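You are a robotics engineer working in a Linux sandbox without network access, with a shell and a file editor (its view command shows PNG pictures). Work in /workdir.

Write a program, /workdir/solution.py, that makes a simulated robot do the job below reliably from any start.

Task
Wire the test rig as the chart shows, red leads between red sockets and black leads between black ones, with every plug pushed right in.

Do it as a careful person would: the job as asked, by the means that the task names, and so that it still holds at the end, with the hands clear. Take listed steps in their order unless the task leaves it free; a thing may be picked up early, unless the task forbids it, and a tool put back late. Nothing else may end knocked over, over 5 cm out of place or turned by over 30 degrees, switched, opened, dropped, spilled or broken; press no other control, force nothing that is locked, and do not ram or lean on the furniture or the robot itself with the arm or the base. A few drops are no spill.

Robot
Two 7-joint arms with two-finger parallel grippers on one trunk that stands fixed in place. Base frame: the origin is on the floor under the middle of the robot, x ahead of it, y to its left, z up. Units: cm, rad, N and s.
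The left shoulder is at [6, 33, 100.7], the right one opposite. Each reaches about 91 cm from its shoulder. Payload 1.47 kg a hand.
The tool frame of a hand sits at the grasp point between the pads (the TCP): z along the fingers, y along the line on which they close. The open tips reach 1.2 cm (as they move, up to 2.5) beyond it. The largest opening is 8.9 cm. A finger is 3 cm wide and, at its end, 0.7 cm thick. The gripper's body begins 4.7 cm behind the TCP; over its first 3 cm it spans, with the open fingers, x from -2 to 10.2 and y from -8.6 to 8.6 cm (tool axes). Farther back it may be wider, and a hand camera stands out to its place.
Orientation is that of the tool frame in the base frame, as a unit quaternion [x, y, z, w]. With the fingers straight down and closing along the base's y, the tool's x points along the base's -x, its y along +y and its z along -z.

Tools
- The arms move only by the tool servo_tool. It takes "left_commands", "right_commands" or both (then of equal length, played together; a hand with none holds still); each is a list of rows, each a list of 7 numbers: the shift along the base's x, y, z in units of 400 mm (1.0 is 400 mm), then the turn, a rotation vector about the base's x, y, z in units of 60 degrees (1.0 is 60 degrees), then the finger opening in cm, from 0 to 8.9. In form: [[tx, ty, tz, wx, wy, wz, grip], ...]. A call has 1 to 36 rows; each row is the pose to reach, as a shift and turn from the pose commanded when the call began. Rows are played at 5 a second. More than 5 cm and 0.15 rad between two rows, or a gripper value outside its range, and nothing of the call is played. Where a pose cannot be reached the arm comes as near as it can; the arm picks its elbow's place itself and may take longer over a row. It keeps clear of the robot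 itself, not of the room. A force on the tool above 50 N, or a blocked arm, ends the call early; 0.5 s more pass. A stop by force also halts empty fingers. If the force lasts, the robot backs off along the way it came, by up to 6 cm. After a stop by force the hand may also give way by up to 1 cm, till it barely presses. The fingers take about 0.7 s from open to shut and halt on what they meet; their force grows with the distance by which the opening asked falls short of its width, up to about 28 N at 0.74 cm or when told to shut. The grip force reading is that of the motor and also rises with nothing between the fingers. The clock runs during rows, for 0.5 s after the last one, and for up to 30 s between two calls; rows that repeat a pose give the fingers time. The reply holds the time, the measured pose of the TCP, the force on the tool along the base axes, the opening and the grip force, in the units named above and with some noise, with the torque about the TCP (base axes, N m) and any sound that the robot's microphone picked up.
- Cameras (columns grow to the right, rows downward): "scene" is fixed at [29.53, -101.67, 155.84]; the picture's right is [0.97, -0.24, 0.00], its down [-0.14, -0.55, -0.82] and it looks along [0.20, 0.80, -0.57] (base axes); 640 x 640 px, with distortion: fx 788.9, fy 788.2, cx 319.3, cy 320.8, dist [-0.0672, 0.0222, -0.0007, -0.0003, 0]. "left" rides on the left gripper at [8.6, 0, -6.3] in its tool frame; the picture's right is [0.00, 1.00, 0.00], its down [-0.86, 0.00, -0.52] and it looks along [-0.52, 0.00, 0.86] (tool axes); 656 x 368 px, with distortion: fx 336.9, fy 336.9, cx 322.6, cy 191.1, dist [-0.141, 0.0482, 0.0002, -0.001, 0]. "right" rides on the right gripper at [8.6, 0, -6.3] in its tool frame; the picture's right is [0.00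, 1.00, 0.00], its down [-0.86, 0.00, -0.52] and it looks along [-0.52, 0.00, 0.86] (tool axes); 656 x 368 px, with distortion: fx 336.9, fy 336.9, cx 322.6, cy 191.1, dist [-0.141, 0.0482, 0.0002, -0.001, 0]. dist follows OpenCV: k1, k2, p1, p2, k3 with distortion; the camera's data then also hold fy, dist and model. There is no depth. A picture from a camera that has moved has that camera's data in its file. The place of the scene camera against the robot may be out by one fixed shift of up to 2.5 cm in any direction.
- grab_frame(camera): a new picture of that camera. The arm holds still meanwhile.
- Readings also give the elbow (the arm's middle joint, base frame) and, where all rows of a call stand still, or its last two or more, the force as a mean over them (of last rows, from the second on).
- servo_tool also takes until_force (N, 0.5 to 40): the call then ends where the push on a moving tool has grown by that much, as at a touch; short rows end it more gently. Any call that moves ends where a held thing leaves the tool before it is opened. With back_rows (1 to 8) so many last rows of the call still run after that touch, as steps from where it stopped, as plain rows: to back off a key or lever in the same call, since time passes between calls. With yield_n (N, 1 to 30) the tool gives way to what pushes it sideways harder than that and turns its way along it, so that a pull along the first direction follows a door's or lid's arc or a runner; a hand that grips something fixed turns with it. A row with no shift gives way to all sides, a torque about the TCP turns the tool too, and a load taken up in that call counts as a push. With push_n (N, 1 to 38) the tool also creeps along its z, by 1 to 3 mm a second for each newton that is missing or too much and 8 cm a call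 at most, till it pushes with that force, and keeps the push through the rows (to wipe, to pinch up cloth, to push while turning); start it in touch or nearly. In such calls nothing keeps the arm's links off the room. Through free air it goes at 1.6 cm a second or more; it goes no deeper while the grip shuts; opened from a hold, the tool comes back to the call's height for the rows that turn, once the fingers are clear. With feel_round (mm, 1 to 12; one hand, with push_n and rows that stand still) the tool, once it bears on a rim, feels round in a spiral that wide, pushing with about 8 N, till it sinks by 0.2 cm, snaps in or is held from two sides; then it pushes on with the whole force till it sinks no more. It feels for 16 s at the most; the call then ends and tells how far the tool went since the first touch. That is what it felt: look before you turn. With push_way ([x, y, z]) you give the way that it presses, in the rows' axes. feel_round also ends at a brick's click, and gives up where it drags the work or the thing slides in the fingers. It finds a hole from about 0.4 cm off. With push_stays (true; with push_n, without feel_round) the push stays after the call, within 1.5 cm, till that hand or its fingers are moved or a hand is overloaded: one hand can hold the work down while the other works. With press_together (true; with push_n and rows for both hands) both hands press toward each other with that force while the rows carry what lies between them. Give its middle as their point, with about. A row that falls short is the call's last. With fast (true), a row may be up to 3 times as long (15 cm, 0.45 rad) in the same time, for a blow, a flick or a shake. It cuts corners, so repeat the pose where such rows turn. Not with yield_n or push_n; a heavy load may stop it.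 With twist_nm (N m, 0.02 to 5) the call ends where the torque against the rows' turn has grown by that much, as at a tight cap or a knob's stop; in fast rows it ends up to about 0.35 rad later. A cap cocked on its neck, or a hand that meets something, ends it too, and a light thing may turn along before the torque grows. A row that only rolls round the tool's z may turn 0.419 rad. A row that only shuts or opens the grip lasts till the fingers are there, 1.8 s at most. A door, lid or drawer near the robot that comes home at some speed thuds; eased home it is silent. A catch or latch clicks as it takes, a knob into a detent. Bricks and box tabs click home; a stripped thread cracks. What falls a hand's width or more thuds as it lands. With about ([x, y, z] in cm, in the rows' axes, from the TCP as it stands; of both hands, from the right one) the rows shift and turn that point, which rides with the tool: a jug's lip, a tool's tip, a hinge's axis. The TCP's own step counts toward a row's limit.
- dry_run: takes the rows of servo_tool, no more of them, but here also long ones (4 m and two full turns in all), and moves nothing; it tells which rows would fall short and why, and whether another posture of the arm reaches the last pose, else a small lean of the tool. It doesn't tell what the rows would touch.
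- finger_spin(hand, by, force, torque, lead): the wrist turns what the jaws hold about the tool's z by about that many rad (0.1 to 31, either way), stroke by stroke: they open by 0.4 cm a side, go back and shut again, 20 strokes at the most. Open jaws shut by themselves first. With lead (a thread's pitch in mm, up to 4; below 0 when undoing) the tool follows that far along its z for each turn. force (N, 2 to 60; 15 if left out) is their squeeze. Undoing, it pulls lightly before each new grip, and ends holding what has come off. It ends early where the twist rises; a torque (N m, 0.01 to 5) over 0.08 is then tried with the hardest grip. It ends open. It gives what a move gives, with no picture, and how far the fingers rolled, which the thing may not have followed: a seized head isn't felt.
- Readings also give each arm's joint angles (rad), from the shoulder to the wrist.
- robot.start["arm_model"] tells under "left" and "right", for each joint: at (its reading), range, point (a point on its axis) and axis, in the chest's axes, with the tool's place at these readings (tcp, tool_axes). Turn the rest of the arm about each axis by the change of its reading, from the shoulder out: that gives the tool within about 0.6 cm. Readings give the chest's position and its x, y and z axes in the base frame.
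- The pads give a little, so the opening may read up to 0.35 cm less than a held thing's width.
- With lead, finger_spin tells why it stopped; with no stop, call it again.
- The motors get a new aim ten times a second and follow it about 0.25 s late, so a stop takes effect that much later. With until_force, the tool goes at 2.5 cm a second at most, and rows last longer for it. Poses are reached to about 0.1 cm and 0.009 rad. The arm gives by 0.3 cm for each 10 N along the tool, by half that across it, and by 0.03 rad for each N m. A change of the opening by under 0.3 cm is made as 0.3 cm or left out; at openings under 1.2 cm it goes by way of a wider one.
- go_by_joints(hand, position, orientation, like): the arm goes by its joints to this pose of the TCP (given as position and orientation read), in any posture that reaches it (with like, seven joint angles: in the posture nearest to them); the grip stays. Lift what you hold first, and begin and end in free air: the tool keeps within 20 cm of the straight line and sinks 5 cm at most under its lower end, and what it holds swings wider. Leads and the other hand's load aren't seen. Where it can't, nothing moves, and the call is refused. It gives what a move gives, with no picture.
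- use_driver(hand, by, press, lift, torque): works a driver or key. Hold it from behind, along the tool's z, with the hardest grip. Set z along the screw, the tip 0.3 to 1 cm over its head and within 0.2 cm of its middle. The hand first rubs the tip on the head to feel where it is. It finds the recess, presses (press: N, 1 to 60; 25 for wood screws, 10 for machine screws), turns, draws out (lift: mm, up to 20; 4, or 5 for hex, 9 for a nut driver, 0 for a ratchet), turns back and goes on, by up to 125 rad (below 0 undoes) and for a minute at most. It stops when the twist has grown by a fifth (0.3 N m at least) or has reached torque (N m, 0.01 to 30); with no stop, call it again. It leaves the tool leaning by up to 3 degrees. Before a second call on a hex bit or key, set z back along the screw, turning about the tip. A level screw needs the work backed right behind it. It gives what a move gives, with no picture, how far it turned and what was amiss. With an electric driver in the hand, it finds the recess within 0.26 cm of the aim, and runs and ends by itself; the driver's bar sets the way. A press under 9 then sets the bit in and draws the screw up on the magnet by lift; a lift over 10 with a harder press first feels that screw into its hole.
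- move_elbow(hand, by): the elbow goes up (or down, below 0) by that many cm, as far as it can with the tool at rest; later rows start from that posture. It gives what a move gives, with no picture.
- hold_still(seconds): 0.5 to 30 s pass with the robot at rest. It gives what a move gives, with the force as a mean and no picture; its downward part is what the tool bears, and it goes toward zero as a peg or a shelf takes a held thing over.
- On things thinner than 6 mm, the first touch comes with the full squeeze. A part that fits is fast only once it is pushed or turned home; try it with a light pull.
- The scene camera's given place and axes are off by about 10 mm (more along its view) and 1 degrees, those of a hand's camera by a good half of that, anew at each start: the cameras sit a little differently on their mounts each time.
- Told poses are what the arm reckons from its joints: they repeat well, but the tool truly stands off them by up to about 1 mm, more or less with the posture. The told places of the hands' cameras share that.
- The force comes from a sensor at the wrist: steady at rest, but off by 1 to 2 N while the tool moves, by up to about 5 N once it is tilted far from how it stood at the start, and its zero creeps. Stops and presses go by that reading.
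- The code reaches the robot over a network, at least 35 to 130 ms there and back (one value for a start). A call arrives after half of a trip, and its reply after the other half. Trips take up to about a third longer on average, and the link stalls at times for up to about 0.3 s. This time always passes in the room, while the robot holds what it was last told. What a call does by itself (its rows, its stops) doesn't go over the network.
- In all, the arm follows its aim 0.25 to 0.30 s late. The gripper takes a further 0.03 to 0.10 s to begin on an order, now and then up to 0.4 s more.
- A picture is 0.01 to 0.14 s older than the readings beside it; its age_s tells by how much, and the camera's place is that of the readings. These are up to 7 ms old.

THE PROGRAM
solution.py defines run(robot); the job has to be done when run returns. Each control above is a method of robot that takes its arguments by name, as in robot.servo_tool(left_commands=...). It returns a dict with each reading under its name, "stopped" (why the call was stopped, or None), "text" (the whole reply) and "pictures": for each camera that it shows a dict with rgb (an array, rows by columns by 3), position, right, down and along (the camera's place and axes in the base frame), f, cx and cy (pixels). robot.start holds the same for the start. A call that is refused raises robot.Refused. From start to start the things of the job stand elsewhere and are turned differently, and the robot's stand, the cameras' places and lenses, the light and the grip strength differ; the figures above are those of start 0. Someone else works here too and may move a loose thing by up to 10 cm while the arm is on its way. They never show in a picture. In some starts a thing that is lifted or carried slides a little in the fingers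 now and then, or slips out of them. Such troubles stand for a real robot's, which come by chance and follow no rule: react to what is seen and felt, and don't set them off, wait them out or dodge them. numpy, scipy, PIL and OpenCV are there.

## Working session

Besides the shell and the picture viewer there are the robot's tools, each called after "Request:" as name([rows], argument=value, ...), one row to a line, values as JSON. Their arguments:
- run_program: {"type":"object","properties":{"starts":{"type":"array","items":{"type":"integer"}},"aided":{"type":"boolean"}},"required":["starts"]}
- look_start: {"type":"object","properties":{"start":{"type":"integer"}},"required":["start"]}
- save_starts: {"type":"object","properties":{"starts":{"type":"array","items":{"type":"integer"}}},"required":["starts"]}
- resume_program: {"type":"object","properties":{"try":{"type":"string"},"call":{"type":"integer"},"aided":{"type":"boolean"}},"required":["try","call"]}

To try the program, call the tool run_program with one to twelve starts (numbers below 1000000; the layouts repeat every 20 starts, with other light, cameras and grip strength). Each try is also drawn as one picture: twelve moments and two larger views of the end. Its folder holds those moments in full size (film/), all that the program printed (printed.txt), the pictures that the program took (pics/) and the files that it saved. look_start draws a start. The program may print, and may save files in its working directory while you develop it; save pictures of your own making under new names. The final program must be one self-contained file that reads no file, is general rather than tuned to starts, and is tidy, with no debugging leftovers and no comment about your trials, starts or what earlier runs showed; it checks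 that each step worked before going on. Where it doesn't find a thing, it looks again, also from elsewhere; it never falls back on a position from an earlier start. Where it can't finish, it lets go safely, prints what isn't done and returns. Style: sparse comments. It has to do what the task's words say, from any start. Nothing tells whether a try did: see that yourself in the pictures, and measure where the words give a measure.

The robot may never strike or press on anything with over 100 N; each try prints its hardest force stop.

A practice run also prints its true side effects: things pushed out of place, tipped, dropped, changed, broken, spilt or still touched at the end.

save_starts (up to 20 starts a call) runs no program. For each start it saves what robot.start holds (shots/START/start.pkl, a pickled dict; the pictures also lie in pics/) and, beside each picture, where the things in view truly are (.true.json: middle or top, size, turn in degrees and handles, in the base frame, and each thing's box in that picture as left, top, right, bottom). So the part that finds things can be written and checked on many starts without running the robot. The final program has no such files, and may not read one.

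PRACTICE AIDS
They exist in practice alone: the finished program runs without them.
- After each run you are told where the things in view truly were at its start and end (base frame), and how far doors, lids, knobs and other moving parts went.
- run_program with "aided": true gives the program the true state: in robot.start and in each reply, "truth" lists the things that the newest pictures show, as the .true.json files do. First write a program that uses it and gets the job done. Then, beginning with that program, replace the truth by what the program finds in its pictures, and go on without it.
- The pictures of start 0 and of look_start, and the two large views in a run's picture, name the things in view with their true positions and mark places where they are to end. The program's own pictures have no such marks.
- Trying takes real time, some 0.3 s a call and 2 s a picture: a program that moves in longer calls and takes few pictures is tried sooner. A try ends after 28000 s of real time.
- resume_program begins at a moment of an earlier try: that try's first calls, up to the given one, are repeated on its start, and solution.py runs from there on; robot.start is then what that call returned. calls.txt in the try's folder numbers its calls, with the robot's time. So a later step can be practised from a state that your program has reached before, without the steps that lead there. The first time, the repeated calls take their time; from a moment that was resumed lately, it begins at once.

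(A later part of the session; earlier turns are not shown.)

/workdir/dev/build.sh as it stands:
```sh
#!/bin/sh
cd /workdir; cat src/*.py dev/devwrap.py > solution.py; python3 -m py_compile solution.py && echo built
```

```bash
cd /workdir && cat src/60_arm.py src/70_plan.py
```

```text
# ---------------------------------------------------------------- moving

class Trouble(Exception):
    """A step that did not work; the job takes another look and tries again."""


class Arm:
    def __init__(self, job, hand):
        self.job, self.hand, self.world = job, hand, job.world
        start = job.robot.start
        self.kin = Kinematics(start["arm_model"][hand], np.array(start["chest position"], float))
        self.mount = np.zeros(6)
        self.grip = float(np.clip(self.read("gripper_width"), 0, WIDE))
        self.other, self.parked = None, self.q

    def read(self, name):
        return np.array(self.job.readings[f"{self.hand}_{name}"], float)

    @property
    def q(self):
        return self.read("joint angles")

    @property
    def pose(self):
        return self.read("position"), Rotation.from_quat(self.read("orientation")).as_matrix()

    @property
    def width(self):
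        return float(self.read("gripper_width"))

    def look(self):
        picture = self.job.call("grab_frame", camera=self.hand)["pictures"][self.hand]
        return View(picture, self.mount, self.hand, self.width)

    def clearance(self, Q, planning=False):
        """For each posture, the room left round the links, round the hand, and to standing cords.

        In planning, the other arm is taken to be parked and the fingers to be nearly shut.
        """
        balls = self.kin.balls(Q.reshape(-1, 7), RELEASE if planning else self.grip)
        room = np.minimum(self.world.distance(balls), balls[..., 2] - self.world.bench + 0.4)
        post = self.kin.shoulder
        room[:, 8:] = np.minimum(room[:, 8:], segment_distance(balls[:, 8:], post - 27 * UP, post + 3 * UP) - 8)
        theirs = self.other.kin.balls(self.other.parked if planning else self.other.q, WIDE)[0]
        theirs = cKDTree(np.r_[theirs[:LINKS + 5], self.other.kin.shoulder[None]])
        room = np.minimum(room, theirs.query(balls, distance_upper_bound=30)[0] - 7.5) - BALL_RADII
        cords = self.world.cord_distance(balls[:, 9:LINKS + len(BODY_BALLS) + 4]) - BALL_RADII[9:LINKS + len(BODY_BALLS) + 4]
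        return [part.min(1).reshape(Q.shape[:-1]) for part in (room[:, :LINKS], room[:, LINKS:], cords)]

    def comfort(self, Q):
        """A cost that grows near joint limits and obstacles."""
        return 6 * np.maximum(0.55 - self.kin.margin(Q), 0) + 0.35 * np.maximum(5 - self.clearance(Q)[0], 0)

    def postures(self, p, R, planning=False):
        """Clear postures that reach the pose."""
        Q, ok = self.kin.solve(np.r_[self.q[None], self.kin.seeds(p)], p, R)
        Q = Q[ok & (self.kin.margin(Q) > 0.15)]
        if not len(Q):
            return Q
        links, hand, _ = self.clearance(Q, planning)
        elbow = self.kin.forward(Q)[2][:, 3]
        Q = Q[(links > 1.2) & (hand > 0.3) & (elbow[:, 2] > self.kin.shoulder[2] + 3)]
        return Q[[i for i in range(len(Q)) if not (np.abs(Q[:i] - Q[i]).max(1) < 0.25).any()]]

    def play(self, poses, grip=None, **options):
        """Go through the poses; the reason is returned if the move was stopped."""
        if grip is not None:
            self.grip = float(grip)
        for first in range(0, len(poses), 36):
            p0, R0 = self.pose
            rows = [[*map(float, np.r_[(p - p0) / 40, turn_between(R0, R) / (np.pi / 3)]), self.grip]
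                    for p, R in poses[first:first + 36]]
            reply = self.job.call("servo_tool", **{f"{self.hand}_commands": rows}, **options)
            if reply["stopped"]:
                return reply["stopped"]
            if norm(poses[first + len(rows) - 1][0] - self.pose[0]) > 1.5:
                return "the arm fell short"
        return None

    def through(self, waypoints, grip=None, step=3.0, **options):
        return self.play(interpolate([self.pose] + list(waypoints), step), grip, **options)

    def move(self, p, R=None, grip=None, step=3.0, **options):
        return self.through([(np.array(p, float), self.pose[1] if R is None else R)], grip, step, **options)

    def set_grip(self, grip):
        if grip != self.grip:
            self.play([self.pose], grip)

    def end_of(self, poses, hand_room=0.3):
        """The posture in which the tool path would end; None if it can't be followed safely."""
        path, ok = self.kin.follow(self.q[None], [p for p, _ in poses], [R for _, R in poses])
        path = np.r_[self.q[None], path[:, 0]]
        links, hand, cords = self.clearance(path)
        margin = self.kin.margin(path)
        if (ok[0] and margin.min() > min(0.12, margin[0] - 0.02) and links.min() > min(1.0, links[0] - 0.2)
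                and hand.min() > min(hand_room, hand[0] - 0.2) and cords.min() > min(0.5, cords[[0, -1]].min() - 1)):
            return path[-1]
        return None

    def joint_route(self, goal):
        """Joint waypoints to a posture that keep the hand well over the bench; None if none is found."""
        def rooms(Q):
            height = self.kin.balls(Q, self.grip)[:, LINKS:, 2] - self.world.bench
            return np.array([part.min() for part in self.clearance(Q)] + [height.min()])

        def clear(a, b):
            return (rooms(np.linspace(a, b, int(np.abs(b - a).max() / 0.08) + 2)) > need).all()

        ends = np.array([self.q, goal])
        need = np.minimum([1.5, 3.0, 1.5, 20.0], rooms(ends) - [0.3, 0.3, 0.5, 1.0])
        if clear(*ends):
            return ends
        random = np.random.default_rng(0)
        for spread in np.linspace(0.1, 0.8, 250):
            via = np.clip(ends.mean(0) + spread * random.normal(size=7), self.kin.low + 0.3, self.kin.high - 0.3)
            if (rooms(via[None]) > need).all() and clear(ends[0], via) and clear(via, ends[1]):
                return np.array([ends[0], via, ends[1]])
        return None

    def take_posture(self, goal):
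        route = self.joint_route(goal)
        if route is None:
            return False
        for a, b in zip(route[:-1], route[1:]):
            hops = int(np.ceil(np.max(np.abs(b - a) / [1.1, 0.8, 1.1, 0.8, 1.2, 1.0, 3.2])))
            for q in np.linspace(a, b, hops + 1)[1:]:
                p, R = (x[0] for x in self.kin.forward(q)[:2])
                try:
                    reply = self.job.call("go_by_joints", hand=self.hand, position=p.tolist(),
                                          orientation=Rotation.from_matrix(R).as_quat().tolist(), like=q.tolist())
                except self.job.robot.Refused:
                    return False
                if reply["stopped"]:
                    return False
        return True

    def go(self, poses):
        """Bring the empty hand to the handiest of some poses in free air; False if it reaches none."""
        lines = []
        for rank, (p, R) in enumerate(poses):
            angle = norm(turn_between(self.pose[1], R))
            if angle < 2.0:
                line = interpolate([self.pose, (p, R)], 4.0, 0.13)
                end = self.end_of(line, 2.5)
                if end is not None:
                    lines.append((self.comfort(end[None])[0] + 0.4 * angle + 0.12 * rank, line))
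        lines.sort(key=lambda option: option[0])
        if lines and lines[0][0] < 1.8:
            return self.play(lines[0][1]) is None
        found = [(rank, q) for rank, (p, R) in enumerate(poses) for q in self.postures(p, R)]
        if found:
            ranks, Q = map(np.array, zip(*found))
            cost = (self.comfort(Q) + 0.4 * norm(Q - self.q) + 0.12 * ranks
                    + 0.5 * np.abs(Q[:, 4]) + 0.3 * np.abs(Q[:, 2]))
            start = self.q
            if any(self.take_posture(q) for q in Q[np.argsort(cost)[:3]]):
                return True
            if np.abs(self.q - start).max() > 0.02:
                return False
        return bool(lines) and self.play(lines[0][1]) is None

    def look_from(self, eye, target, yaws=(0, 0.4, -0.4, 0.8, -0.8, 1.3, -1.3)):
        """A picture of `target` from `eye`, its top toward one of the yaws; None if out of reach."""
        eye = np.array(eye, float)
        along = unit(np.asarray(target, float) - eye)
        rotations = [frame(along, np.cross(along, heading(yaw))) @ CAMERA_AXES.T for yaw in yaws]
        return self.look() if self.go([(eye - R @ CAMERA_PLACE, R) for R in rotations]) else None

    def park(self):
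        p = self.kin.shoulder + ([22, -1, 15] if self.hand == "left" else [24, -14, 15])
        if norm(self.pose[0] - p) > 2 and self.go([(p, frame(-UP, heading(yaw))) for yaw in (0.3, -0.3, 0.9, -0.9)]):
            self.parked = self.q


# ---------------------------------------------------------------- planning

LOOK_HEIGHT, SHOULDER_ROOM = 11.0, 0.4
REACH = BARREL_L / 2 + PIN_L


def hand_distance(points, opening):
    """From points in the tool frame to the hand."""
    folded = np.concatenate([points[..., :1], np.abs(points[..., 1:2]) - opening / 2, points[..., 2:]], -1)
    balls = hand_balls(opening)
    balls = balls[balls[:, 2] < -1]
    return np.min([box_distance(folded, (-FINGER_HALF, 0, -0.8), (FINGER_HALF, 0.7, FINGER_TIP)),
                   box_distance(folded, (-0.7, 0, -1.8), (0.7, 1.35, 1.8)),
                   (norm(points[..., None, :] - balls[:, :3]) - balls[:, 3]).min(-1)], 0)


class Grasp:
    """The hand on a plug's barrel, leaning toward its cord, the fingers just short of its shoulder.

    `depth` is how far the fingertips pass the plug's axis. `centre` and `axis` are in the tool frame.
    """

    def __init__(self, plug, roll, lean, opening, depth):
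        self.style, self.opening, self.cost = (roll, lean, opening, depth), opening, 0.0
        a = plug.axis
        inward = turn(a * roll) @ frame(a, -UP + [1e-3, 0, 0])[:, 0]
        self.R = frame(np.cos(lean) * inward + np.sin(lean) * a, -a)
        along = BARREL_L / 2 - SHOULDER_ROOM - FINGER_TIP * np.sin(lean) - FINGER_HALF * np.cos(lean)
        inset = depth - FINGER_TIP * np.cos(lean) - FINGER_HALF * abs(np.sin(lean))
        self.p = plug.centre + along * a + inset * inward
        self.retreat = -inward
        self.centre, self.axis = (plug.centre - self.p) @ self.R, a @ self.R

    @property
    def tip(self):
        return self.centre + REACH * self.axis

    def contact(self):
        """The length of the barrel that lies between the pads."""
        line = self.centre + np.linspace(-0.5, 0.5, 28)[:, None] * BARREL_L * self.axis
        return BARREL_L * np.mean((np.abs(line[:, 0]) < FINGER_HALF) & (line[:, 2] < FINGER_TIP - 0.03))

    def shoulder_room(self):
        """How far the barrel stands out beyond the fingers."""
        corners = np.array([[-FINGER_HALF, 0, FINGER_TIP], [-FINGER_HALF, 0, -0.8]])
        return BARREL_L / 2 - ((corners - self.centre) @ self.axis).max()

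    def tip_room(self, world):
        tips = self.p + np.array([[x, side * (self.opening / 2 + y), FINGER_TIP] for x in (-1.5, 0, 1.5)
                                  for side in (-1, 1) for y in (0, 0.7)]) @ self.R.T
        return np.minimum(tips[:, 2] - world.bench, world.rig_distance(tips)).min()

    def over(self, place, yaw, height):
        """The tool pose that has the pin upright, its tip `height` over a place."""
        R = frame(-UP, heading(yaw)) @ frame(self.axis, UP).T
        return place + height * UP - R @ self.tip, R

    def sighting(self, place, yaw, height):
        """The pose with the pin upright and its tip `height` up the camera's line of sight to a place."""
        p, R = self.over(place, yaw, 0)
        ray = R @ (self.tip - CAMERA_PLACE)
        return p + ray * height / ray[2], R

    def hover(self, socket, yaw):
        return self.sighting(socket + 1.6 * heading(yaw), yaw, 3.0)

    def lying(self, place, yaw):
        """The tool pose that has the plug level at a place, with the hand over it."""
        R = frame(heading(yaw), -UP) @ frame(self.axis, UP).T
        return place - R @ self.centre, R


def clutter_near(plug, plugs, bench):
    """Rows of (x, y, z, radius, harm) for the plugs and cords round a plug."""
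    rows = [np.zeros((0, 5))]
    for other in plugs:
        if other is not plug:
            line = other.centre + np.outer([-2, -0.8, -0.4, 0, 0.4, 0.8, 1.8, 2.4, 2.8], other.axis)
            rows.append(np.c_[line, [0.3] + [BARREL_R] * 5 + [PIN_R] * 3, [3] + [5] * 5 + [3] * 3])
        if other.cord is not None and len(other.cord) > 1:
            cord = np.r_[other.cord, 0.5 * (other.cord[1:] + other.cord[:-1])]
            if other is plug or other.mate is plug:
                cord = cord[norm(cord - plug.tail) > 2.5]
            low = cord[:, 2] < bench + 0.7
            cord[low, 2] = bench + 0.2
            rows.append(np.c_[cord, np.full(len(cord), 0.2), np.where(low, 2.5, 1.2)])
    rows = np.concatenate(rows)
    return rows[norm(rows[:, :3] - plug.centre) < 18]


def grasps(world, plug, clutter, least_contact=1.0):
    """Ways to take a plug, the cheapest first."""
    lying = plug.centre[2] < world.bench + 1.3
    rolls = (np.array([0, 0.1, -0.1, 0.18, -0.18, 0.26, -0.26]) if lying
             else np.arange(-5, 7) * np.pi / 6 if abs(plug.axis[2]) > 0.5 else np.arange(-4, 5) * 0.3)
    styles = [(4 * abs(lean - 0.18) + (2.0 if lying else 0.2) * abs(roll), roll, lean)
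              for roll in rolls for lean in (0.18, 0.09, 0.02, 0.28, 0.4)]
    options = []
    for base, roll, lean in sorted(styles):
        if options and base > min(grasp.cost for grasp in options) + 1.0:
            break
        found = []
        for opening, depth in itertools.product((3.0, 2.4, 1.9), (0.8, 0.57, 0.45, 0.33, 0.22)):
            grasp = Grasp(plug, roll, lean, opening, depth)
            contact = grasp.contact()
            grasp.cost = base + 0.4 * (3 - opening) + 1.2 * max(0, 2 - contact) + 2.5 * max(0, 0.57 - depth)
            if contact < least_contact or grasp.tip_room(world) < 0.03 or any(g.cost <= grasp.cost for g in found):
                continue
            way = grasp.p + np.arange(0, 8, 1.3)[:, None, None] * grasp.retreat
            balls = hand_balls(opening)
            centres = way + balls[:, :3] @ grasp.R.T
            room = np.minimum(world.distance(centres), centres[..., 2] - world.bench) - balls[:, 3]
            room = room[:, balls[:, 2] < 1.5].min()
            if room < 0.15:
                continue
            grasp.cost += 2.5 * max(0, 0.6 - room)
            grasp.cost += sum(1.5 / (1 + 10 * norm((np.array(grasp.style) - style) * [1, 1, 0.2, 0.6]))
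                              for style in plug.failed)
            if len(clutter):
                local = (clutter[:, :3] - way) @ grasp.R
                gap = np.minimum(hand_distance(local, opening).min(0),
                                 box_distance(local[0], (-1.5, -opening / 2, -1), (1.5, opening / 2, FINGER_TIP)))
                grasp.cost += (clutter[:, 4] * np.clip((0.1 + 1.3 * clutter[:, 3] - gap) / 0.4, 0, 1)).max()
            found.append(grasp)
        if found:
            options.append(min(found, key=lambda grasp: grasp.cost))
    return sorted(options, key=lambda grasp: grasp.cost)


def carry_route(grasp, end, high, swing=0):
    """Waypoints from the grasp to a pose, crossing at a given height."""
    lifted = grasp.p + 4 * grasp.retreat
    raised, arrived = (np.r_[p[:2], max(high, p[2])] for p in (lifted, end[0]))
    route = [(lifted, grasp.R), (raised, grasp.R)]
    if swing:
        route.append((0.7 * raised + 0.3 * arrived, turn(swing * UP) @ grasp.R))
    return route + [(arrived, end[1]), end]


def way_out(pose, yaw):
    """Waypoints that take the open fingers off a seated plug."""
    p, R = pose
    return [(p - 4.5 * heading(yaw) + 0.4 * UP, R), (p - 9 * heading(yaw) + 12 * UP, R)]


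def simulate(arm, starts, paths):
    """A cost for each start posture and tool path; infinite where the arm can't follow."""
    length = max(map(len, paths))
    padded = [path + path[-1:] * (length - len(path)) for path in paths]
    positions = np.array([[p for p, _ in path] for path in padded]).swapaxes(0, 1)
    rotations = np.array([[R for _, R in path] for path in padded]).swapaxes(0, 1)
    Q, ok = arm.kin.follow(np.array(starts), positions, rotations)
    margin = arm.kin.margin(Q).min(0)
    cost = np.full(len(paths), np.inf)
    ok &= margin > 0.13
    if ok.any():
        links, hand, cords = (room.min(0) for room in arm.clearance(Q[:, ok], planning=True))
        travel = np.abs(np.diff(Q[:, ok], axis=0)).sum((0, 2))
        strain = 5 * np.maximum(0.5 - margin[ok], 0) + 0.5 * np.maximum(4 - links, 0) + 0.08 * travel
        cost[ok] = np.where((links > 0.8) & (hand > 0), strain + 0.4 * np.clip(0.5 - cords, 0, 3), np.inf)
    return cost


Plan = namedtuple("Plan", "cost arm posture grasp yaw swing")


def best_plan(arms, options, ways):
    """The best arm, posture, grasp and way on; ways(grasp) lists (cost, yaw, swing, waypoints)."""
    best = None
    for grasp, (arm, extra) in itertools.product(options, arms):
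        if best is not None and best.cost < grasp.cost + extra + 1.2:
            continue
        look = (grasp.p + LOOK_HEIGHT * grasp.retreat, grasp.R)
        postures = arm.postures(*look, planning=True)[:12] if norm(grasp.p - arm.kin.shoulder) < 92 else []
        routes = [(cost, yaw, swing, interpolate([look, (grasp.p, grasp.R)] + route, 5.0, 0.2))
                  for cost, yaw, swing, route in ways(grasp)] if len(postures) else []
        choices = list(itertools.product(routes, postures))
        if choices:
            cost = simulate(arm, [posture for _, posture in choices], [route[3] for route, _ in choices])
            cost += np.array([route[0] for route, _ in choices]) + grasp.cost + extra
            route, posture = choices[cost.argmin()]
            if np.isfinite(cost.min()) and (best is None or cost.min() < best.cost):
                best = Plan(cost.min(), arm, posture, grasp, route[1], route[2])
    return best


def ways_to_socket(grasp, socket, facing):
    ways = []
    for offset, swing in itertools.product((0, 0.3, -0.3, 0.6, -0.6, 0.9, -0.9), (0, 1.5, -1.5)):
        yaw = facing + offset
        route = carry_route(grasp, grasp.hover(socket, yaw), socket[2] + 9, swing)
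        angle = norm(turn_between(route[-3][1], route[-2][1]))
        if angle < 2.6 and not (swing and angle > norm(turn_between(grasp.R, route[-1][1])) - 0.5):
            seated = grasp.over(socket, yaw, -PIN_L)
            ways.append((0.8 * offset ** 2 + 0.3 * abs(swing), yaw, swing, route + [seated] + way_out(seated, yaw)))
    return ways
```

```bash
cd /workdir && cat src/80_job.py
```

```text
# ---------------------------------------------------------------- the job

MAX_FAILURES = 10


class Job:
    def __init__(self, robot):
        self.robot, self.readings, self.heard_snap = robot, dict(robot.start), False
        self.world = World(wall=200.0)
        self.arms = {hand: Arm(self, hand) for hand in HANDS}
        self.left, self.right = self.arms["left"], self.arms["right"]
        self.left.other, self.right.other = self.right, self.left
        self.busy = self.right
        # Until the wall has been seen, only the room that the left arm already takes is known to be free.
        self.world.wall = float(max((self.left.kin.balls(self.left.q, WIDE)[0, :, 1] + BALL_RADII).max(), 47.0))
        self.sockets = {}
        self.leads = {colour: Leads(colour, self.world, self.sockets) for colour in COLOURS}
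        self.failures = {(link, colour): 0 for link in CHART for colour in COLOURS}
        self.bench_heights = []

    def call(self, name, **arguments):
        reply = getattr(self.robot, name)(**arguments)
        self.readings.update(reply)
        self.heard_snap |= any(line.startswith("heard") and "snap" in line for line in reply["text"].splitlines())
        return reply

    def use(self, arm):
        arm.other.park()
        self.busy = arm
        return arm

    def arm_choices(self):
        return [(self.busy, 0.0), (self.busy.other, 0.4)]

    def plugs(self):
        return [plug for leads in self.leads.values() for plug in leads.loose + list(leads.seated.values())]

    # ------------------------------------------------------------ looking

    def look_round(self, y, variant=0, arm=None):
        """Four pictures of the sockets and the bench before them, round one place along the row."""
        world = self.world
        y = min(y + (0, -13, 13, 0, -25, 25)[variant % 6], world.wall - 27)
        if arm is None:
            arm = self.busy if abs(y - self.busy.kin.shoulder[1]) < 46 else self.busy.other
        self.use(arm).set_grip(WIDE)
        side = 1 if arm.pose[0][1] > y else -1
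        shift = 3.0 * (variant % 3 == 1) - 3.0 * (variant % 3 == 2)
        views = [arm.look_from([world.row - back + shift, y + side * dy, world.bench + 37],
                               [world.row - aim - 5 * (variant % 6 == 3), y + side * dy * 0.7, world.bench])
                 for back, aim, dy in ((20, 10, 9), (4, 11, 9), (4, 11, -9), (20, 12, -9))]
        return [view for view in views if view is not None]

    def survey(self):
        """Find the sockets, calibrate both hand cameras on them, and find the leads."""
        world, top = self.world, self.world.bench + 6.7
        views = [View(self.robot.start["pictures"][hand], arm.mount, hand, arm.grip) for hand, arm in self.arms.items()]
        first = [view.at_height(pixels, top)[0, 0] for view in views for pixels in find_pairs(view, top)]
        if first:
            world.row = float(np.median(first))
        for arm in self.arms.values():
            arm.move(np.r_[arm.pose[0][:2], max(arm.pose[0][2], top + 26)], grip=WIDE)
        for variant in range(5):
            views += self.look_round(-16, variant, self.right) + self.look_round(22, variant, self.left)
            pairs = match_pairs(views, top)
            if len(pairs) == len(PORTS):
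                break
            world.row = float(np.median([places[0, 0] for places, _ in pairs])) if pairs else 45.0 + 7 * variant
        else:
            raise Trouble(f"{len(pairs)} of {len(PORTS)} socket pairs were found")
        sightings = []
        for port, (places, seen) in zip(PORTS, pairs):
            for k, colour in enumerate(COLOURS):
                self.sockets[port, colour] = places[k]
                sightings += [(view, (port, colour), pixels[k]) for view, pixels in seen]
        error = adjust(self.sockets, sightings, {hand: arm.mount for hand, arm in self.arms.items()})
        for view in views:
            view.place(view.mount)
        world.set_rig(self.sockets)
        self.bench_heights.append(world.bench)
        wall = find_wall(views, world, self.sockets)
        if wall is not None:
            world.wall = wall - 0.5
        dev("survey", self, error, wall)
        self.take_in(views)

    def take_in(self, views):
        if len(views) < 2:
            return
        for leads in self.leads.values():
            leads.update(views)
            for a, b in CHART:
                if a in leads.seated and b in leads.seated:
                    self.follow_arch(views, leads, leads.seated[a], leads.seated[b])
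        cords = [plug.cord for plug in self.plugs() if plug.port and plug.cord is not None]
        self.world.arches = np.concatenate([np.zeros((0, 3))] + cords)
        dev("seen", self, views)

    def follow_arch(self, views, leads, a, b):
        in_sight = min(sum(visibility(view, self.world, a.colour, end.tail[None])[0] for view in views) for end in (a, b))
        if in_sight > 1.5 and (a.cord is None or support(views, self.world, a.colour, a.cord) < 0.8):
            arrivals, path = trace(views, self.world, a, [b] + leads.loose)
            a.cord = arrivals[b][1] if b in arrivals else path
            dev("arch", a, b, arrivals)

    # ------------------------------------------------------------ handling a plug

    def look_closer(self, arm, plug, grasp):
        """Check from close by that the plug is still there, and refine its place."""
        views = [arm.look()]
        if arm.move(grasp.p + 3.5 * grasp.retreat, grasp.R, until_force=5):
            raise Trouble("something is in the way over a plug")
        views.append(arm.look())
        for view in views:
            add_maps(view, self.world)
        near = fit_plug(views, self.world, plug.colour, plug.centre, plug.axis, 0.4)
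        dev("near", plug, near)
        if near is None or near.score < 0.55 or norm(near.centre - plug.centre) > 1.3 or near.axis @ plug.axis < 0.93:
            raise Trouble("a plug is no longer where it was seen")
        ray = unit(near.centre - views[1].p)
        centre, axis = near.centre + 0.6 * ray * ((plug.centre - near.centre) @ ray), unit(near.axis + 0.5 * plug.axis)
        lowest = self.world.bench + BARREL_R
        if centre[2] < lowest + 0.22 and abs(axis[2]) < 0.1 and ray[2] < -0.5:
            centre, axis = centre + ray * (lowest - centre[2]) / ray[2], unit(axis * [1, 1, 0])
        plug.centre, plug.axis = centre, axis

    def take(self, plug, plan):
        """Grip a plug as planned; returns the grasp as it was made."""
        arm = self.use(plan.arm)
        arm.set_grip(plan.grasp.opening)
        try:
            if not arm.take_posture(plan.posture):
                raise Trouble("the arm found no way to a plug")
            try:
                self.look_closer(arm, plug, plan.grasp)
                return self.close_on(arm, plug, Grasp(plug, *plan.grasp.style))
            except Trouble:
                arm.set_grip(plan.grasp.opening)
                arm.move(plan.grasp.p + LOOK_HEIGHT * plan.grasp.retreat, until_force=8)
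                raise
        except Trouble:
            plug.failed.append(plan.grasp.style)
            raise

    def close_on(self, arm, plug, grasp):
        room = grasp.tip_room(self.world)
        feel = room < 0.25 and grasp.retreat[2] > 0.9
        goal = grasp.p - (room + 0.35) * feel * grasp.retreat
        way = interpolate([arm.pose, (grasp.p + 2.2 * grasp.retreat, grasp.R), (grasp.p + 0.9 * grasp.retreat, grasp.R)])
        touched = arm.play(way + interpolate([way[-1], (goal, grasp.R)], 0.25), until_force=3)
        short = (arm.pose[0] - grasp.p) @ grasp.retreat
        dev("touch", touched, short, room, feel)
        if touched and short > grasp.style[3] - 0.12:
            raise Trouble("the fingers met something before they were round the plug")
        if touched and abs(short + room) < 0.25 and plug.centre[2] < self.world.bench + 0.8:
            self.bench_heights.append(self.world.bench + short + room + 0.1)
            self.world.bench = float(np.median(self.bench_heights))
        if touched or feel:
            arm.move(arm.pose[0] + (0.08 if touched else -short) * grasp.retreat)
        arm.set_grip(0)
        if not 1.05 < arm.width < 1.45:
            raise Trouble(f"the fingers closed to {arm.width:.1f} cm, which is not a plug's width")
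        grasp.p, grasp.R = arm.pose
        grasp.centre, grasp.axis = (plug.centre - grasp.p) @ grasp.R * [1, 0, 1], unit(plug.axis @ grasp.R * [1, 0, 1])
        return grasp

    def line_up(self, arm, grasp, socket, yaw):
        """Measure the held plug and the hole in one picture; returns the hole's place."""
        for _ in range(3):
            if not 1.05 < arm.width < 1.45:
                raise Trouble("a plug slipped out of the fingers")
            view, before = arm.look(), grasp.tip
            centre, axis, clear = fit_held(view, arm.pose, grasp.centre, grasp.axis)
            tilt = np.arccos(min(1.0, axis @ grasp.axis))
            hole, plain = find_hole(view, socket)
            dev("held", centre - grasp.centre, axis, tilt, clear, hole - socket, plain)
            if clear.sum() < 1.4:
                raise Trouble("the plug in the fingers can't be made out")
            grasp.centre, grasp.axis = centre, axis
            if norm(grasp.tip - before) < 0.25 and tilt < 0.1:
                break
            if arm.move(*grasp.hover(socket, yaw), until_force=8):
                raise Trouble("the hand met something over a socket")
        return hole if plain > 0.45 else socket

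    def insert(self, arm, grasp, socket, yaw):
        hole = self.line_up(arm, grasp, socket, yaw)
        # Coming down the line of sight makes up for the one thing that the picture can't tell.
        way = interpolate([arm.pose, grasp.sighting(hole, yaw, 2.0), grasp.sighting(hole, yaw, 0.7)], 1.0)
        way += interpolate([way[-1], grasp.sighting(hole, yaw, 0.05), grasp.over(hole, yaw, -PIN_L - 0.4)], 0.2)
        level = grasp.over(hole, yaw, 0)[0][2]
        self.heard_snap = False
        arm.play(way, until_force=4)
        dev("first", arm.pose[0] - grasp.over(hole, yaw, 0)[0])
        if arm.pose[0][2] > level + 1.0:
            raise Trouble("the plug met something before it reached its socket")
        for force, options in ((25, {"feel_round": 4}), (33, {})):
            arm.play([arm.pose] * 8, push_n=force, push_way=[0, 0, -1], **options)
            depth = level - arm.pose[0][2]
            dev("pushed", arm, depth, self.heard_snap)
            if self.heard_snap and depth > 0.6:
                return
            if depth < 0.6:
                break
        if depth > PIN_L - 0.3 and arm.move(arm.pose[0] + 1.0 * UP, step=0.15, until_force=3) and level - arm.pose[0][2] > PIN_L - 0.3:
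            return
        raise Trouble("a plug did not go home")

    def lay_down(self, arm, grasp, plug):
        """Put a held plug down on open bench, and lift the hand."""
        world, (p, R) = self.world, arm.pose
        high = max(p[2] + 3, world.bench + 13)
        arm.move(np.r_[p[:2], high], until_force=12)
        clutter = clutter_near(plug, [other for other in self.plugs() if other not in (plug, plug.mate)], world.bench)
        options = []
        for x, dy, yaw in itertools.product(world.row - np.array([12, 15, 18]), (0, 4, -4, 9, -9), np.arange(8) * np.pi / 4):
            place = np.array([x, min(plug.centre[1] + dy, world.wall - 14), world.bench + BARREL_R])
            pose = grasp.lying(place, yaw)
            crowd = max(0, 3.5 - norm(clutter[:, :3] - place).min(initial=9)) + max(0, 7.5 - world.rig_distance(place))
            pull = norm(place - 3 * heading(yaw) - plug.mate.tail) - 30 if plug.mate and plug.mate.port else 0
            options.append((crowd + max(pull, 0) + 0.08 * norm(place - plug.centre) + 0.8 * abs(np.cos(yaw))
                            + 0.5 * norm(turn_between(R, pose[1])) - 0.4 * heading(yaw) @ plug.axis, place, yaw, pose))
        for _, place, yaw, (goal, turned) in sorted(options, key=lambda option: option[0])[:60]:
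            route = [(np.r_[goal[:2], high], turned), (goal + 1.0 * UP, turned)]
            if arm.end_of(interpolate([arm.pose] + route)) is not None:
                if arm.through(route, until_force=10) is None:
                    arm.move(goal - 0.2 * UP, step=0.3, until_force=3)
                plug.centre, plug.axis = place, heading(yaw)
                break
        arm.set_grip(2.6)
        p, R = arm.pose
        arm.through([(p - 4 * R[:, 2], R), (np.r_[(p - 4 * R[:, 2])[:2], high + 3], R)], until_force=8)

    def plug_in(self, plug, port, plan):
        arm, socket = plan.arm, self.sockets[port, plug.colour]
        dev("plan", plug, port, plan)
        grasp = self.take(plug, plan)
        try:
            stopped = arm.through(carry_route(grasp, grasp.hover(socket, plan.yaw), socket[2] + 9, plan.swing),
                                  until_force=10)
            if stopped:
                raise Trouble(f"carrying a plug: {stopped}")
            self.insert(arm, grasp, socket, plan.yaw)
        except Trouble:
            self.lay_down(arm, grasp, plug)
            raise
        self.leads[plug.colour].seat(plug, port)
        arm.set_grip(RELEASE)
        arm.through(way_out(arm.pose, plan.yaw), until_force=6)

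    def rake(self, plug):
        """Draw a plug out from the foot of a unit with the shut fingers; False if that can't be done."""
        world = self.world
        gap = float(world.rig_distance(plug.centre))
        away = unit([world.rig_distance(plug.centre + d) - gap for d in np.eye(3) * [0.1, 0.1, 0]])
        options = []
        for roll, side in itertools.product((0.3, 0.45, 0.6), (1, -1)):
            grasp = Grasp(plug, 0, 0, 0.0, 0)
            grasp.R = frame(-np.cos(roll) * UP - np.sin(roll) * away, side * np.cross(UP, away))
            tip = plug.centre - away * min(2.1, gap - 0.95)
            tip[2] = world.bench + 0.7 * np.sin(roll)
            grasp.p, grasp.retreat, grasp.cost = tip - FINGER_TIP * grasp.R[:, 2], -grasp.R[:, 2], roll
            balls = hand_balls(0)
            if (world.rig_distance(grasp.p + balls[:, :3] @ grasp.R.T) - balls[:, 3]).min() > 0.15:
                options.append(grasp)
        stroke = away * (8.0 - max(gap - 0.8, 2.3))
        plan = best_plan(self.arm_choices(), options, lambda g: [(0, 0, 0, [(g.p + stroke, g.R), (g.p + stroke + 12 * UP, g.R)])])
        dev("rake", plug, gap, plan)
        if plan is None:
            return False
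        arm, grasp = self.use(plan.arm), plan.grasp
        arm.set_grip(0)
        if not arm.take_posture(plan.posture):
            return False
        if arm.move(grasp.p + 2.5 * grasp.retreat, grasp.R, until_force=4) is None:
            arm.move(grasp.p - 0.3 * grasp.retreat, step=0.3, until_force=3)
            arm.move(arm.pose[0] + stroke + 0.03 * UP, until_force=12)
        arm.move(arm.pose[0] + 12 * unit(UP + grasp.retreat), until_force=8)
        return True

    def shift(self, plug):
        """Move a plug that can't be brought in from where it lies."""
        world = self.world
        if world.rig_distance(plug.centre) < 6.5 and plug.centre[2] < world.bench + 3 and self.rake(plug):
            return
        clutter = clutter_near(plug, self.plugs(), world.bench)
        reversed_plug = Plug(plug.colour, plug.centre, -plug.axis)
        reversed_plug.failed = plug.failed
        options = [(grasp, way) for way in (plug, reversed_plug) for grasp in grasps(world, way, clutter, 0.6)[:4]]
        plan = best_plan(self.arm_choices(), [grasp for grasp, _ in options],
                         lambda g: [(0, 0, 0, [(g.p + 4 * g.retreat + 8 * UP, g.R)])])
        dev("shift", plug, plan)
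        if plan is None:
            raise Trouble("a plug lies out of reach")
        raise Trouble("shift is not written yet")

    # ------------------------------------------------------------ the order of work

    def plan_for(self, plug, port, options):
        socket, facing = self.sockets[port, plug.colour], self.world.facing[port, plug.colour]
        return best_plan(self.arm_choices(), options[:6], lambda grasp: ways_to_socket(grasp, socket, facing))

    def grasps_of(self, plug, without=None):
        others = [other for other in self.plugs() if other is not without]
        return grasps(self.world, plug, clutter_near(plug, others, self.world.bench))

    def finish_lead(self, end):
        plug = end.mate
        if plug is None or (end.surety < 0.7 and self.failures[self.current] < 3):
            raise Trouble(f"the other end of a {end.colour} lead was not found")
        self.focus = 0.7 * plug.centre[1] + 0.3 * end.centre[1]
        plan = self.plan_for(plug, PARTNER[end.port], self.grasps_of(plug))
        if plan is None or plan.grasp.cost > 3.5:
            self.shift(plug)
            raise Trouble("a plug had to be moved first")
        self.plug_in(plug, PARTNER[end.port], plan)
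        self.focus = 0.5 * (plug.centre[1] + end.centre[1])

    def beginnings(self, leads):
        """Ways to begin a lead of one colour: (cost, link, plug, port, grasps)."""
        links = [link for link in CHART if not any(port in leads.seated for port in link)]
        groups = []
        for plug in leads.loose:
            if plug.mate is None or (plug.mate.port is None and [plug.mate, plug] not in groups):
                groups.append([plug] if plug.mate is None else [plug, plug.mate])

        def misfit(link, group):
            middle = np.mean([self.sockets[port, leads.colour][1] for port in link])
            return (np.mean([plug.centre[1] for plug in group]) - middle - 10) ** 2 + 1e4 * (len(group) == 1)

        count = min(len(links), len(groups))
        matches = min((list(zip(some, others)) for some in itertools.combinations(links, count)
                       for others in itertools.permutations(groups, count)),
                      key=lambda match: sum(misfit(*pair) for pair in match))
        for link, group in matches:
            if self.failures[link, leads.colour] >= MAX_FAILURES:
                continue
            for plug in group:
                options, mate = self.grasps_of(plug), plug.mate
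                later = self.grasps_of(mate, plug)[:1] if mate else []
                cost = (options[0].cost if options else 12) + 0.4 * min([4] + [grasp.cost for grasp in later])
                cost += 0.015 * abs(plug.centre[1] - self.focus) + 0.3 * self.failures[link, leads.colour]
                # The arch stands free of twist when the plugs keep their sides.
                on_left = mate is not None and (plug.centre - mate.centre) @ np.cross(plug.axis + mate.axis, UP) > 0
                yield cost + 1.2 * on_left, link, plug, link[1], options
                yield cost + 0.5 + 1.2 * (not on_left), link, plug, link[0], options

    def start_lead(self):
        choices = sorted((choice for leads in self.leads.values() for choice in self.beginnings(leads)),
                         key=lambda choice: choice[0])
        if not choices:
            raise Trouble("no free lead was found")
        best = None
        for cost, link, plug, port, options in choices[:8]:
            if best is not None and best[0] < cost + 1.5:
                break
            plan = self.plan_for(plug, port, options)
            if plan is not None and (best is None or cost + plan.cost - options[0].cost < best[0]):
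                best = (cost + plan.cost - options[0].cost, link, plug, port, plan)
        _, link, plug, port, plan = best or (*choices[0][:4], None)
        self.current, self.focus = (link, plug.colour), plug.centre[1] - 5
        if plan is None:
            self.shift(plug)
            raise Trouble("a plug had to be moved first")
        self.plug_in(plug, port, plan)
        self.focus = 0.5 * (self.focus + plug.centre[1])

    def undone(self):
        return [(link, colour) for link, colour in self.failures
                if not all(port in self.leads[colour].seated for port in link)]

    def work(self):
        self.survey()
        self.focus = self.busy.pose[0][1]
        while True:
            todo = [task for task in self.undone() if self.failures[task] < MAX_FAILURES]
            if not todo:
                return
            begun = [((link, colour), self.leads[colour].seated[port]) for link, colour in todo
                     for port in link if port in self.leads[colour].seated]
            self.current, variant = begun[0][0] if begun else todo[0], 0
            try:
                if begun:
                    self.finish_lead(begun[0][1])
                else:
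                    self.start_lead()
            except Trouble as trouble:
                print(f"{'-'.join(self.current[0])}, {self.current[1]}: {trouble}")
                variant = self.failures[self.current] if "not found" in str(trouble) else 0
                self.failures[self.current] += 1
            self.take_in(self.look_round(self.focus, variant))


def run(robot):
    job = Job(robot)
    try:
        job.work()
    except Trouble as trouble:
        print(trouble)
    for arm in job.arms.values():
        arm.park()
    for link, colour in job.undone():
        print(f"Not done: the {colour} lead from {link[0]} to {link[1]}.")
```

```bash
cd /workdir && sh dev/build.sh && ls runs | tail -5
```

```text
built
007_start15
007_start16
007_start17
007_start18
007_start19
```

Request:
run_program(starts=[2,5], aided=true)

```text
start 2: the program ran to its end; ended at 2121 s after 800 calls; force stops 0; side effects: none; picture: runs/008_start2/film.png
truly, at the start (base frame, cm): red test lead middle [44.7, 21.1, 74.3]; red banana plug middle [44.9, 33.7, 74.6], turned 133.0 degrees; red banana plug middle [49.0, 32.9, 74.6], turned 168.0 degrees; black test lead middle [53.4, 24.3, 74.3]; black banana plug middle [54.0, 37.0, 74.6], turned 166.0 degrees; black banana plug middle [58.1, 36.1, 74.6], turned 167.0 degrees; red test lead middle [57.2, 0.3, 74.3]; red banana plug middle [54.4, 12.6, 74.6], turned 145.0 degrees; red banana plug middle [58.6, 12.9, 74.6], turned -178.0 degrees; black test lead middle [47.5, -8.9, 74.3]; black banana plug middle [45.3, 3.6, 74.6], turned 35.0 degrees; black banana plug middle [49.5, 3.5, 74.6], turned -179.0 degrees; red test lead middle [42.2, -31.3, 74.3]; red banana plug middle [43.3, -18.4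, 74.6], turned -14.0 degrees; red banana plug middle [47.9, -20.3, 74.6], turned -16.0 degrees; black test lead middle [57.6, -29.0, 74.3]
truly, at the end (base frame, cm): red test lead middle [65.6, 21.3, 81.4]; red banana plug middle [66.5, 17.4, 80.8], turned 24.0 degrees; red banana plug middle [67.7, 30.7, 81.3], turned -106.0 degrees; black test lead middle [65.4, 18.5, 81.6]; black banana plug middle [66.2, 14.0, 80.8], turned -57.0 degrees; black banana plug middle [67.6, 27.3, 81.3], turned -85.0 degrees; red test lead middle [62.3, -10.4, 78.5]; red banana plug middle [68.0, -12.9, 82.8], turned -49.0 degrees; red banana plug middle [61.0, 5.8, 74.7], turned -178.0 degrees; black test lead middle [65.0, -8.1, 83.0]; black banana plug middle [67.2, -16.2, 82.9], turned 6.0 degrees; black banana plug middle [65.7, 5.0, 80.8], turned -122.0 degrees; red test lead middle [44.5, -25.8, 75.5]; red banana plug middle [46.8, -17.4, 74.7], turned -133.0 degrees; red banana plug middle [51.8, -15.5, 74.8], turned 148.0 degrees; black test lead middle [64.0, -16.7, 83.5]
snaps 8 troubles 34 Not done: the red lead from LOW to WOOFER. Not done: the red lead from HIGH to TWEETER. Not done: the black lead from HIGH to TWEETER.

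start 5: the program ran to its end; ended at 2021 s after 752 calls; force stops 0; side effects: none; picture: runs/008_start5/film.png
truly, at the start (base frame, cm): red test lead middle [38.9, 21.0, 74.3]; red banana plug middle [31.4, 31.2, 74.6], turned 170.0 degrees; red banana plug middle [35.1, 33.1, 74.6], turned -154.0 degrees; black test lead middle [42.2, 35.0, 74.3]; black banana plug middle [37.2, 46.6, 74.6], turned -168.0 degrees; black banana plug middle [41.3, 47.6, 74.6], turned -167.0 degrees; red test lead middle [32.7, -4.7, 74.3]; red banana plug middle [37.9, 6.8, 74.6], turned 109.0 degrees; red banana plug middle [41.4, 4.4, 74.6], turned 145.0 degrees; black test lead middle [27.7, 5.9, 74.3]; black banana plug middle [28.2, 18.5, 74.6], turned -11.0 degrees; black banana plug middle [32.3, 17.7, 74.6], turned 167.0 degrees; red test lead middle [33.5, -31.0, 74.3]; red banana plug middle [28.9, -19.1, 74.6], turned 14.0 degrees; red banana plug middle [32.3, -18.7, 74.6], turned 12.0 degrees; black test lead middle [37.8, -28.9, 74.4]
truly, at the end (base frame, cm): red test lead middle [53.5, 14.3, 80.6]; red banana plug middle [54.5, 26.7, 80.4], turned 32.0 degrees; red banana plug middle [42.6, 18.8, 76.0], turned 21.0 degrees; black test lead middle [42.2, 35.0, 74.3]; black banana plug middle [37.2, 46.6, 74.6], turned -168.0 degrees; black banana plug middle [41.3, 47.6, 74.6], turned -167.0 degrees; red test lead middle [48.9, -1.1, 83.1]; red banana plug middle [50.1, 13.3, 80.8], turned -83.0 degrees; black test lead middle [47.2, -3.0, 82.4]; port tube middle [32.5, -53.0, 76.4], turned 90.0 degrees; port tube middle [32.5, -60.5, 76.4], turned 90.0 degrees; small woofer middle [42.5, -52.5, 75.9], turned -90.0 degrees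; dome tweeter middle [42.5, -44.5, 75.2], turned 90.0 degrees; small woofer middle [42.5, -61.5, 75.9], turned -90.0 degrees
snaps 7 troubles 34 Not done: the red lead from OUT to IN. Not done: the black lead from OUT to IN. Not done: the black lead from HIGH to TWEETER.
```

```bash
cd /workdir && grep -v '^  #' runs/008_start2/log.txt | grep -v '^      ' | cut -c1-200 | head -120
```

```text
SURVEY (0.02207215925744467, 48.92426498648187) 74.00554427769812 [ 0.52  0.22 -0.02  0.   -0.    0.  ] [ 0.07 -0.31 -0.33 -0.    0.    0.01]
SEEN 1 views 10 bench 74.01
PLAN WOOFER r[54.35 12.28 74.7 ][-0.05  1.   -0.04]0.87 left cost 1.53 grasp 0.00 style [0.   0.18 3.   0.57] yaw -1.03 swing 0
NEAR r[54.35 12.28 74.7 ][-0.05  1.   -0.04]0.87 -> r[54.34 12.31 74.64][-0.06  1.   -0.01]0.96
TOUCH True [-0.11  0.08  1.  ]
HELD [-0.02 -0.08 -0.  ] [-0.99  0.    0.17] 0.01 [0.91 0.77 0.73] [ 0.08 -0.03  0.  ] 1.11
FIRST [-0.01 -0.   -0.5 ]
PUSHED 1.76 True
SEEN 2 views 4 bench 74.04
RAKE r[60.97  5.42 74.76][-0.1   0.99 -0.06]0.92 1.1903801113783437 None
SHIFT r[60.97  5.42 74.76][-0.1   0.99 -0.06]0.92 None
LOW-WOOFER, red: a plug lies out of reach
SEEN 3 views 4 bench 74.04
RAKE r[60.99  5.44 74.77][-0.1   0.99 -0.03]0.91 1.1783957120525508 None
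SHIFT r[60.99  5.44 74.77][-0.1   0.99 -0.03]0.91 None
LOW-WOOFER, red: a plug lies out of reach
SEEN 4 views 4 bench 74.04
RAKE r[61.01  5.43 74.77][-0.1   0.99 -0.01]0.93 1.1557595657573025 None
SHIFT r[61.01  5.43 74.77][-0.1   0.99 -0.01]0.93 None
LOW-WOOFER, red: a plug lies out of reach
SEEN 5 views 4 bench 74.04
RAKE r[60.96  5.41 74.8 ][-0.1   0.99 -0.03]0.90 1.1996346158176725 None
SHIFT r[60.96  5.41 74.8 ][-0.1   0.99 -0.03]0.90 None
LOW-WOOFER, red: a plug lies out of reach
SEEN 6 views 4 bench 74.04
RAKE r[61.01  5.42 74.75][-0.09  1.   -0.03]0.92 1.1540060135168457 None
SHIFT r[61.01  5.42 74.75][-0.09  1.   -0.03]0.92 None
LOW-WOOFER, red: a plug lies out of reach
SEEN 7 views 4 bench 74.04
RAKE r[60.96  5.41 74.81][-0.11  0.99 -0.02]0.93 1.2028461847418215 None
SHIFT r[60.96  5.41 74.81][-0.11  0.99 -0.02]0.93 None
LOW-WOOFER, red: a plug lies out of reach
SEEN 8 views 4 bench 74.04
RAKE r[60.97  5.39 74.83][-0.1   0.99 -0.02]0.93 1.1953594052939773 None
SHIFT r[60.97  5.39 74.83][-0.1   0.99 -0.02]0.93 None
LOW-WOOFER, red: a plug lies out of reach
SEEN 9 views 4 bench 74.04
RAKE r[60.97  5.41 74.8 ][-0.11  0.99 -0.02]0.91 1.1915923795330907 None
SHIFT r[60.97  5.41 74.8 ][-0.11  0.99 -0.02]0.91 None
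LOW-WOOFER, red: a plug lies out of reach
SEEN 10 views 4 bench 74.04
RAKE r[60.96  5.41 74.82][-0.1   0.99 -0.04]0.93 1.200829459254908 None
SHIFT r[60.96  5.41 74.82][-0.1   0.99 -0.04]0.93 None
LOW-WOOFER, red: a plug lies out of reach
SEEN 11 views 4 bench 74.04
RAKE r[60.97  5.42 74.78][-0.1   0.99 -0.02]0.93 1.1894886174019983 None
SHIFT r[60.97  5.42 74.78][-0.1   0.99 -0.02]0.93 None
LOW-WOOFER, red: a plug lies out of reach
SEEN 12 views 4 bench 74.04
PLAN WOOFER b[45.3   3.19 74.7 ][-0.01  1.    0.  ]0.90 left cost 1.19 grasp 0.00 style [0.   0.18 3.   0.57] yaw 0.17 swing 0
NEAR b[45.3   3.19 74.7 ][-0.01  1.    0.  ]0.90 -> b[45.26  3.1  74.82][-0.    1.   -0.03]0.80
TOUCH True [-0.14  0.08  1.  ]
HELD [-0.03  0.    0.01] [-0.99  0.    0.16] 0.02 [0.99 0.83 0.78] [0.05 0.05 0.  ] 1.12
FIRST [ 0.07 -0.01 -0.47]
PUSHED 1.78 True
SEEN 13 views 4 bench 74.07
PLAN LOW b[52.88  1.95 74.67][-0.39  0.92  0.01]0.89 left cost 1.84 grasp 0.66 style [0.   0.09 3.   0.45] yaw 0.54 swing 0
NEAR b[52.88  1.95 74.67][-0.39  0.92  0.01]0.89 -> b[52.97  1.75 75.1 ][-0.41  0.91 -0.06]0.79
TOUCH True [-0.3  0.2  1. ]
HELD [-0.02  0.02  0.08] [-1.    0.    0.05] 0.04 [1.14 0.72 0.94] [0.08 0.08 0.  ] 1.19
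FIRST [ 0.01 -0.02 -0.5 ]
PUSHED 1.76 True
ARCH black LOW [] NOT FOLLOWED
SEEN 14 views 4 bench 74.07
PLAN TWEETER r[ 43.21 -18.79  74.74][ 0.26  0.97 -0.01]0.89 right cost 1.72 grasp 0.00 style [0.   0.18 3.   0.57] yaw -1.03 swing 0
NEAR r[ 43.21 -18.79  74.74][ 0.26  0.97 -0.01]0.89 -> r[ 43.28 -18.82  74.79][ 0.25  0.97 -0.02]0.92
TOUCH True [-0.14  0.08  1.  ]
HELD [ 0.09 -0.04  0.14] [-0.99  0.    0.17] 0.01 [0.94 0.7  0.62] [ 0.08 -0.02  0.  ] 1.18
FIRST [ 0.08 -0.06 -0.68]
PUSHED 2.24 True
ARCH black LOW [] NOT FOLLOWED
SEEN 15 views 4 bench 74.07
HIGH-TWEETER, red: the other end of a red lead was not found
SEEN 16 views 4 bench 74.07
HIGH-TWEETER, red: the other end of a red lead was not found
SEEN 17 views 4 bench 74.07
HIGH-TWEETER, red: the other end of a red lead was not found
ARCH black LOW [] NOT FOLLOWED
SEEN 18 views 4 bench 74.07
RAKE r[60.96  5.29 74.77][-0.08  1.   -0.01]0.86 1.1994611658271155 None
SHIFT r[60.96  5.29 74.77][-0.08  1.   -0.01]0.86 None
HIGH-TWEETER, red: a plug lies out of reach
ARCH black LOW [] NOT FOLLOWED
SEEN 19 views 4 bench 74.07
PLAN HIGH r[ 64.99 -26.11  83.15][-0.03  0.06 -1.  ]0.69 right cost 1.12 grasp 0.16 style [-0.52  0.18  3.    0.57] yaw -0.06 swing 0
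NEAR r[ 64.99 -26.11  83.15][-0.03  0.06 -1.  ]0.69 -> r[ 65.1  -26.16  83.07][-0.68  0.43 -0.6 ]0.80
HIGH-TWEETER, red: a plug is no longer where it was seen
SEEN 20 views 4 bench 74.07
PLAN HIGH r[ 64.99 -26.11  83.15][-0.03  0.06 -1.  ]0.69 right cost 1.78 grasp 0.82 style [-0.52  0.18  3.    0.8 ] yaw -0.06 swing 0
NEAR r[ 64.99 -26.11  83.15][-0.03  0.06 -1.  ]0.69 -> r[ 65.11 -26.2   82.97][-0.66  0.41 -0.63]0.80
HIGH-TWEETER, red: a plug is no longer where it was seen
SEEN 21 views 4 bench 74.07
PLAN HIGH r[ 64.99 -26.11  83.15][-0.03  0.06 -1.  ]0.69 right cost 2.40 grasp 1.43 style [-0.52  0.18  1.9   0.57] yaw -0.06 swing 0
NEAR r[ 64.99 -26.11  83.15][-0.03  0.06 -1.  ]0.69 -> r[ 65.05 -26.14  83.09][-0.62  0.4  -0.67]0.79
HIGH-TWEETER, red: a plug is no longer where it was seen
SEEN 22 views 4 bench 74.07
PLAN HIGH r[ 64.99 -26.11  83.15][-0.03  0.06 -1.  ]0.69 left cost 3.04 grasp 1.86 style [-1.05  0.18  1.9   0.57] yaw 0.24 swing 0
NEAR r[ 64.99 -26.11  83.15][-0.03  0.06 -1.  ]0.69 -> r[ 65.14 -26.16  82.96][-0.3   0.01 -0.95]0.77
TOUCH True [ 1.44 -0.13  0.  ]
HIGH-TWEETER, red: the fingers met something before they were round the plug
SEEN 23 views 4 bench 74.07
PLAN HIGH r[ 65.04 -26.17  83.07][-0.21  0.03 -0.98]0.69 left cost 3.13 grasp 2.18 style [0.   0.09 1.9  0.33] yaw 0.24 swing 0
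NEAR r[ 65.04 -26.17  83.07][-0.21  0.03 -0.98]0.69 -> r[ 65.16 -26.17  82.9 ][-0.35  0.05 -0.93]0.77
TOUCH False [0.04 0.12 0.  ]
HIGH-TWEETER, red: carrying a plug: stopped in row 1 (left hand): the force on the tool changed by as much as was asked; the commanded pose now lies on the row's line, as far along as the tool got
SEEN 24 views 4 bench 74.07
RAKE r[61.01  5.3  74.73][-0.08  1.   -0.03]0.96 1.1458176701751142 None
SHIFT r[61.01  5.3  74.73][-0.08  1.   -0.03]0.96 None
HIGH-TWEETER, red: a plug lies out of reach
SEEN 25 views 4 bench 74.07
PLAN IN r[44.82 33.36 74.71][ 0.18  0.98 -0.02]0.96 left cost 3.13 grasp 0.00 style [0.   0.18 3.   0.57] yaw 0.54 swing 0
NEAR r[44.82 33.36 74.71][ 0.18  0.98 -0.02]0.96 -> r[44.86 33.39 74.67][ 0.18  0.98 -0.01]0.95
TOUCH True [-0.19  0.08  1.  ]
HELD [-0.06  0.   -0.03] [-0.99  0.    0.15] 0.02 [0.73 0.81 0.81] [0.05 0.05 0.  ] 0.87
FIRST [ 0.04  0.04 -0.48]
PUSHED 1.74 True
SEEN 26 views 4 bench 74.07
OUT-IN, red: the other end of a red lead was not found
SEEN 27 views 4 bench 74.07
PLAN OUT r[51.12 32.99 74.77][-0.51  0.86 -0.03]0.95 left cost 3.98 grasp 1.65 style [0.   0.09 3.   0.33] yaw 0.88 swing 1.5
```

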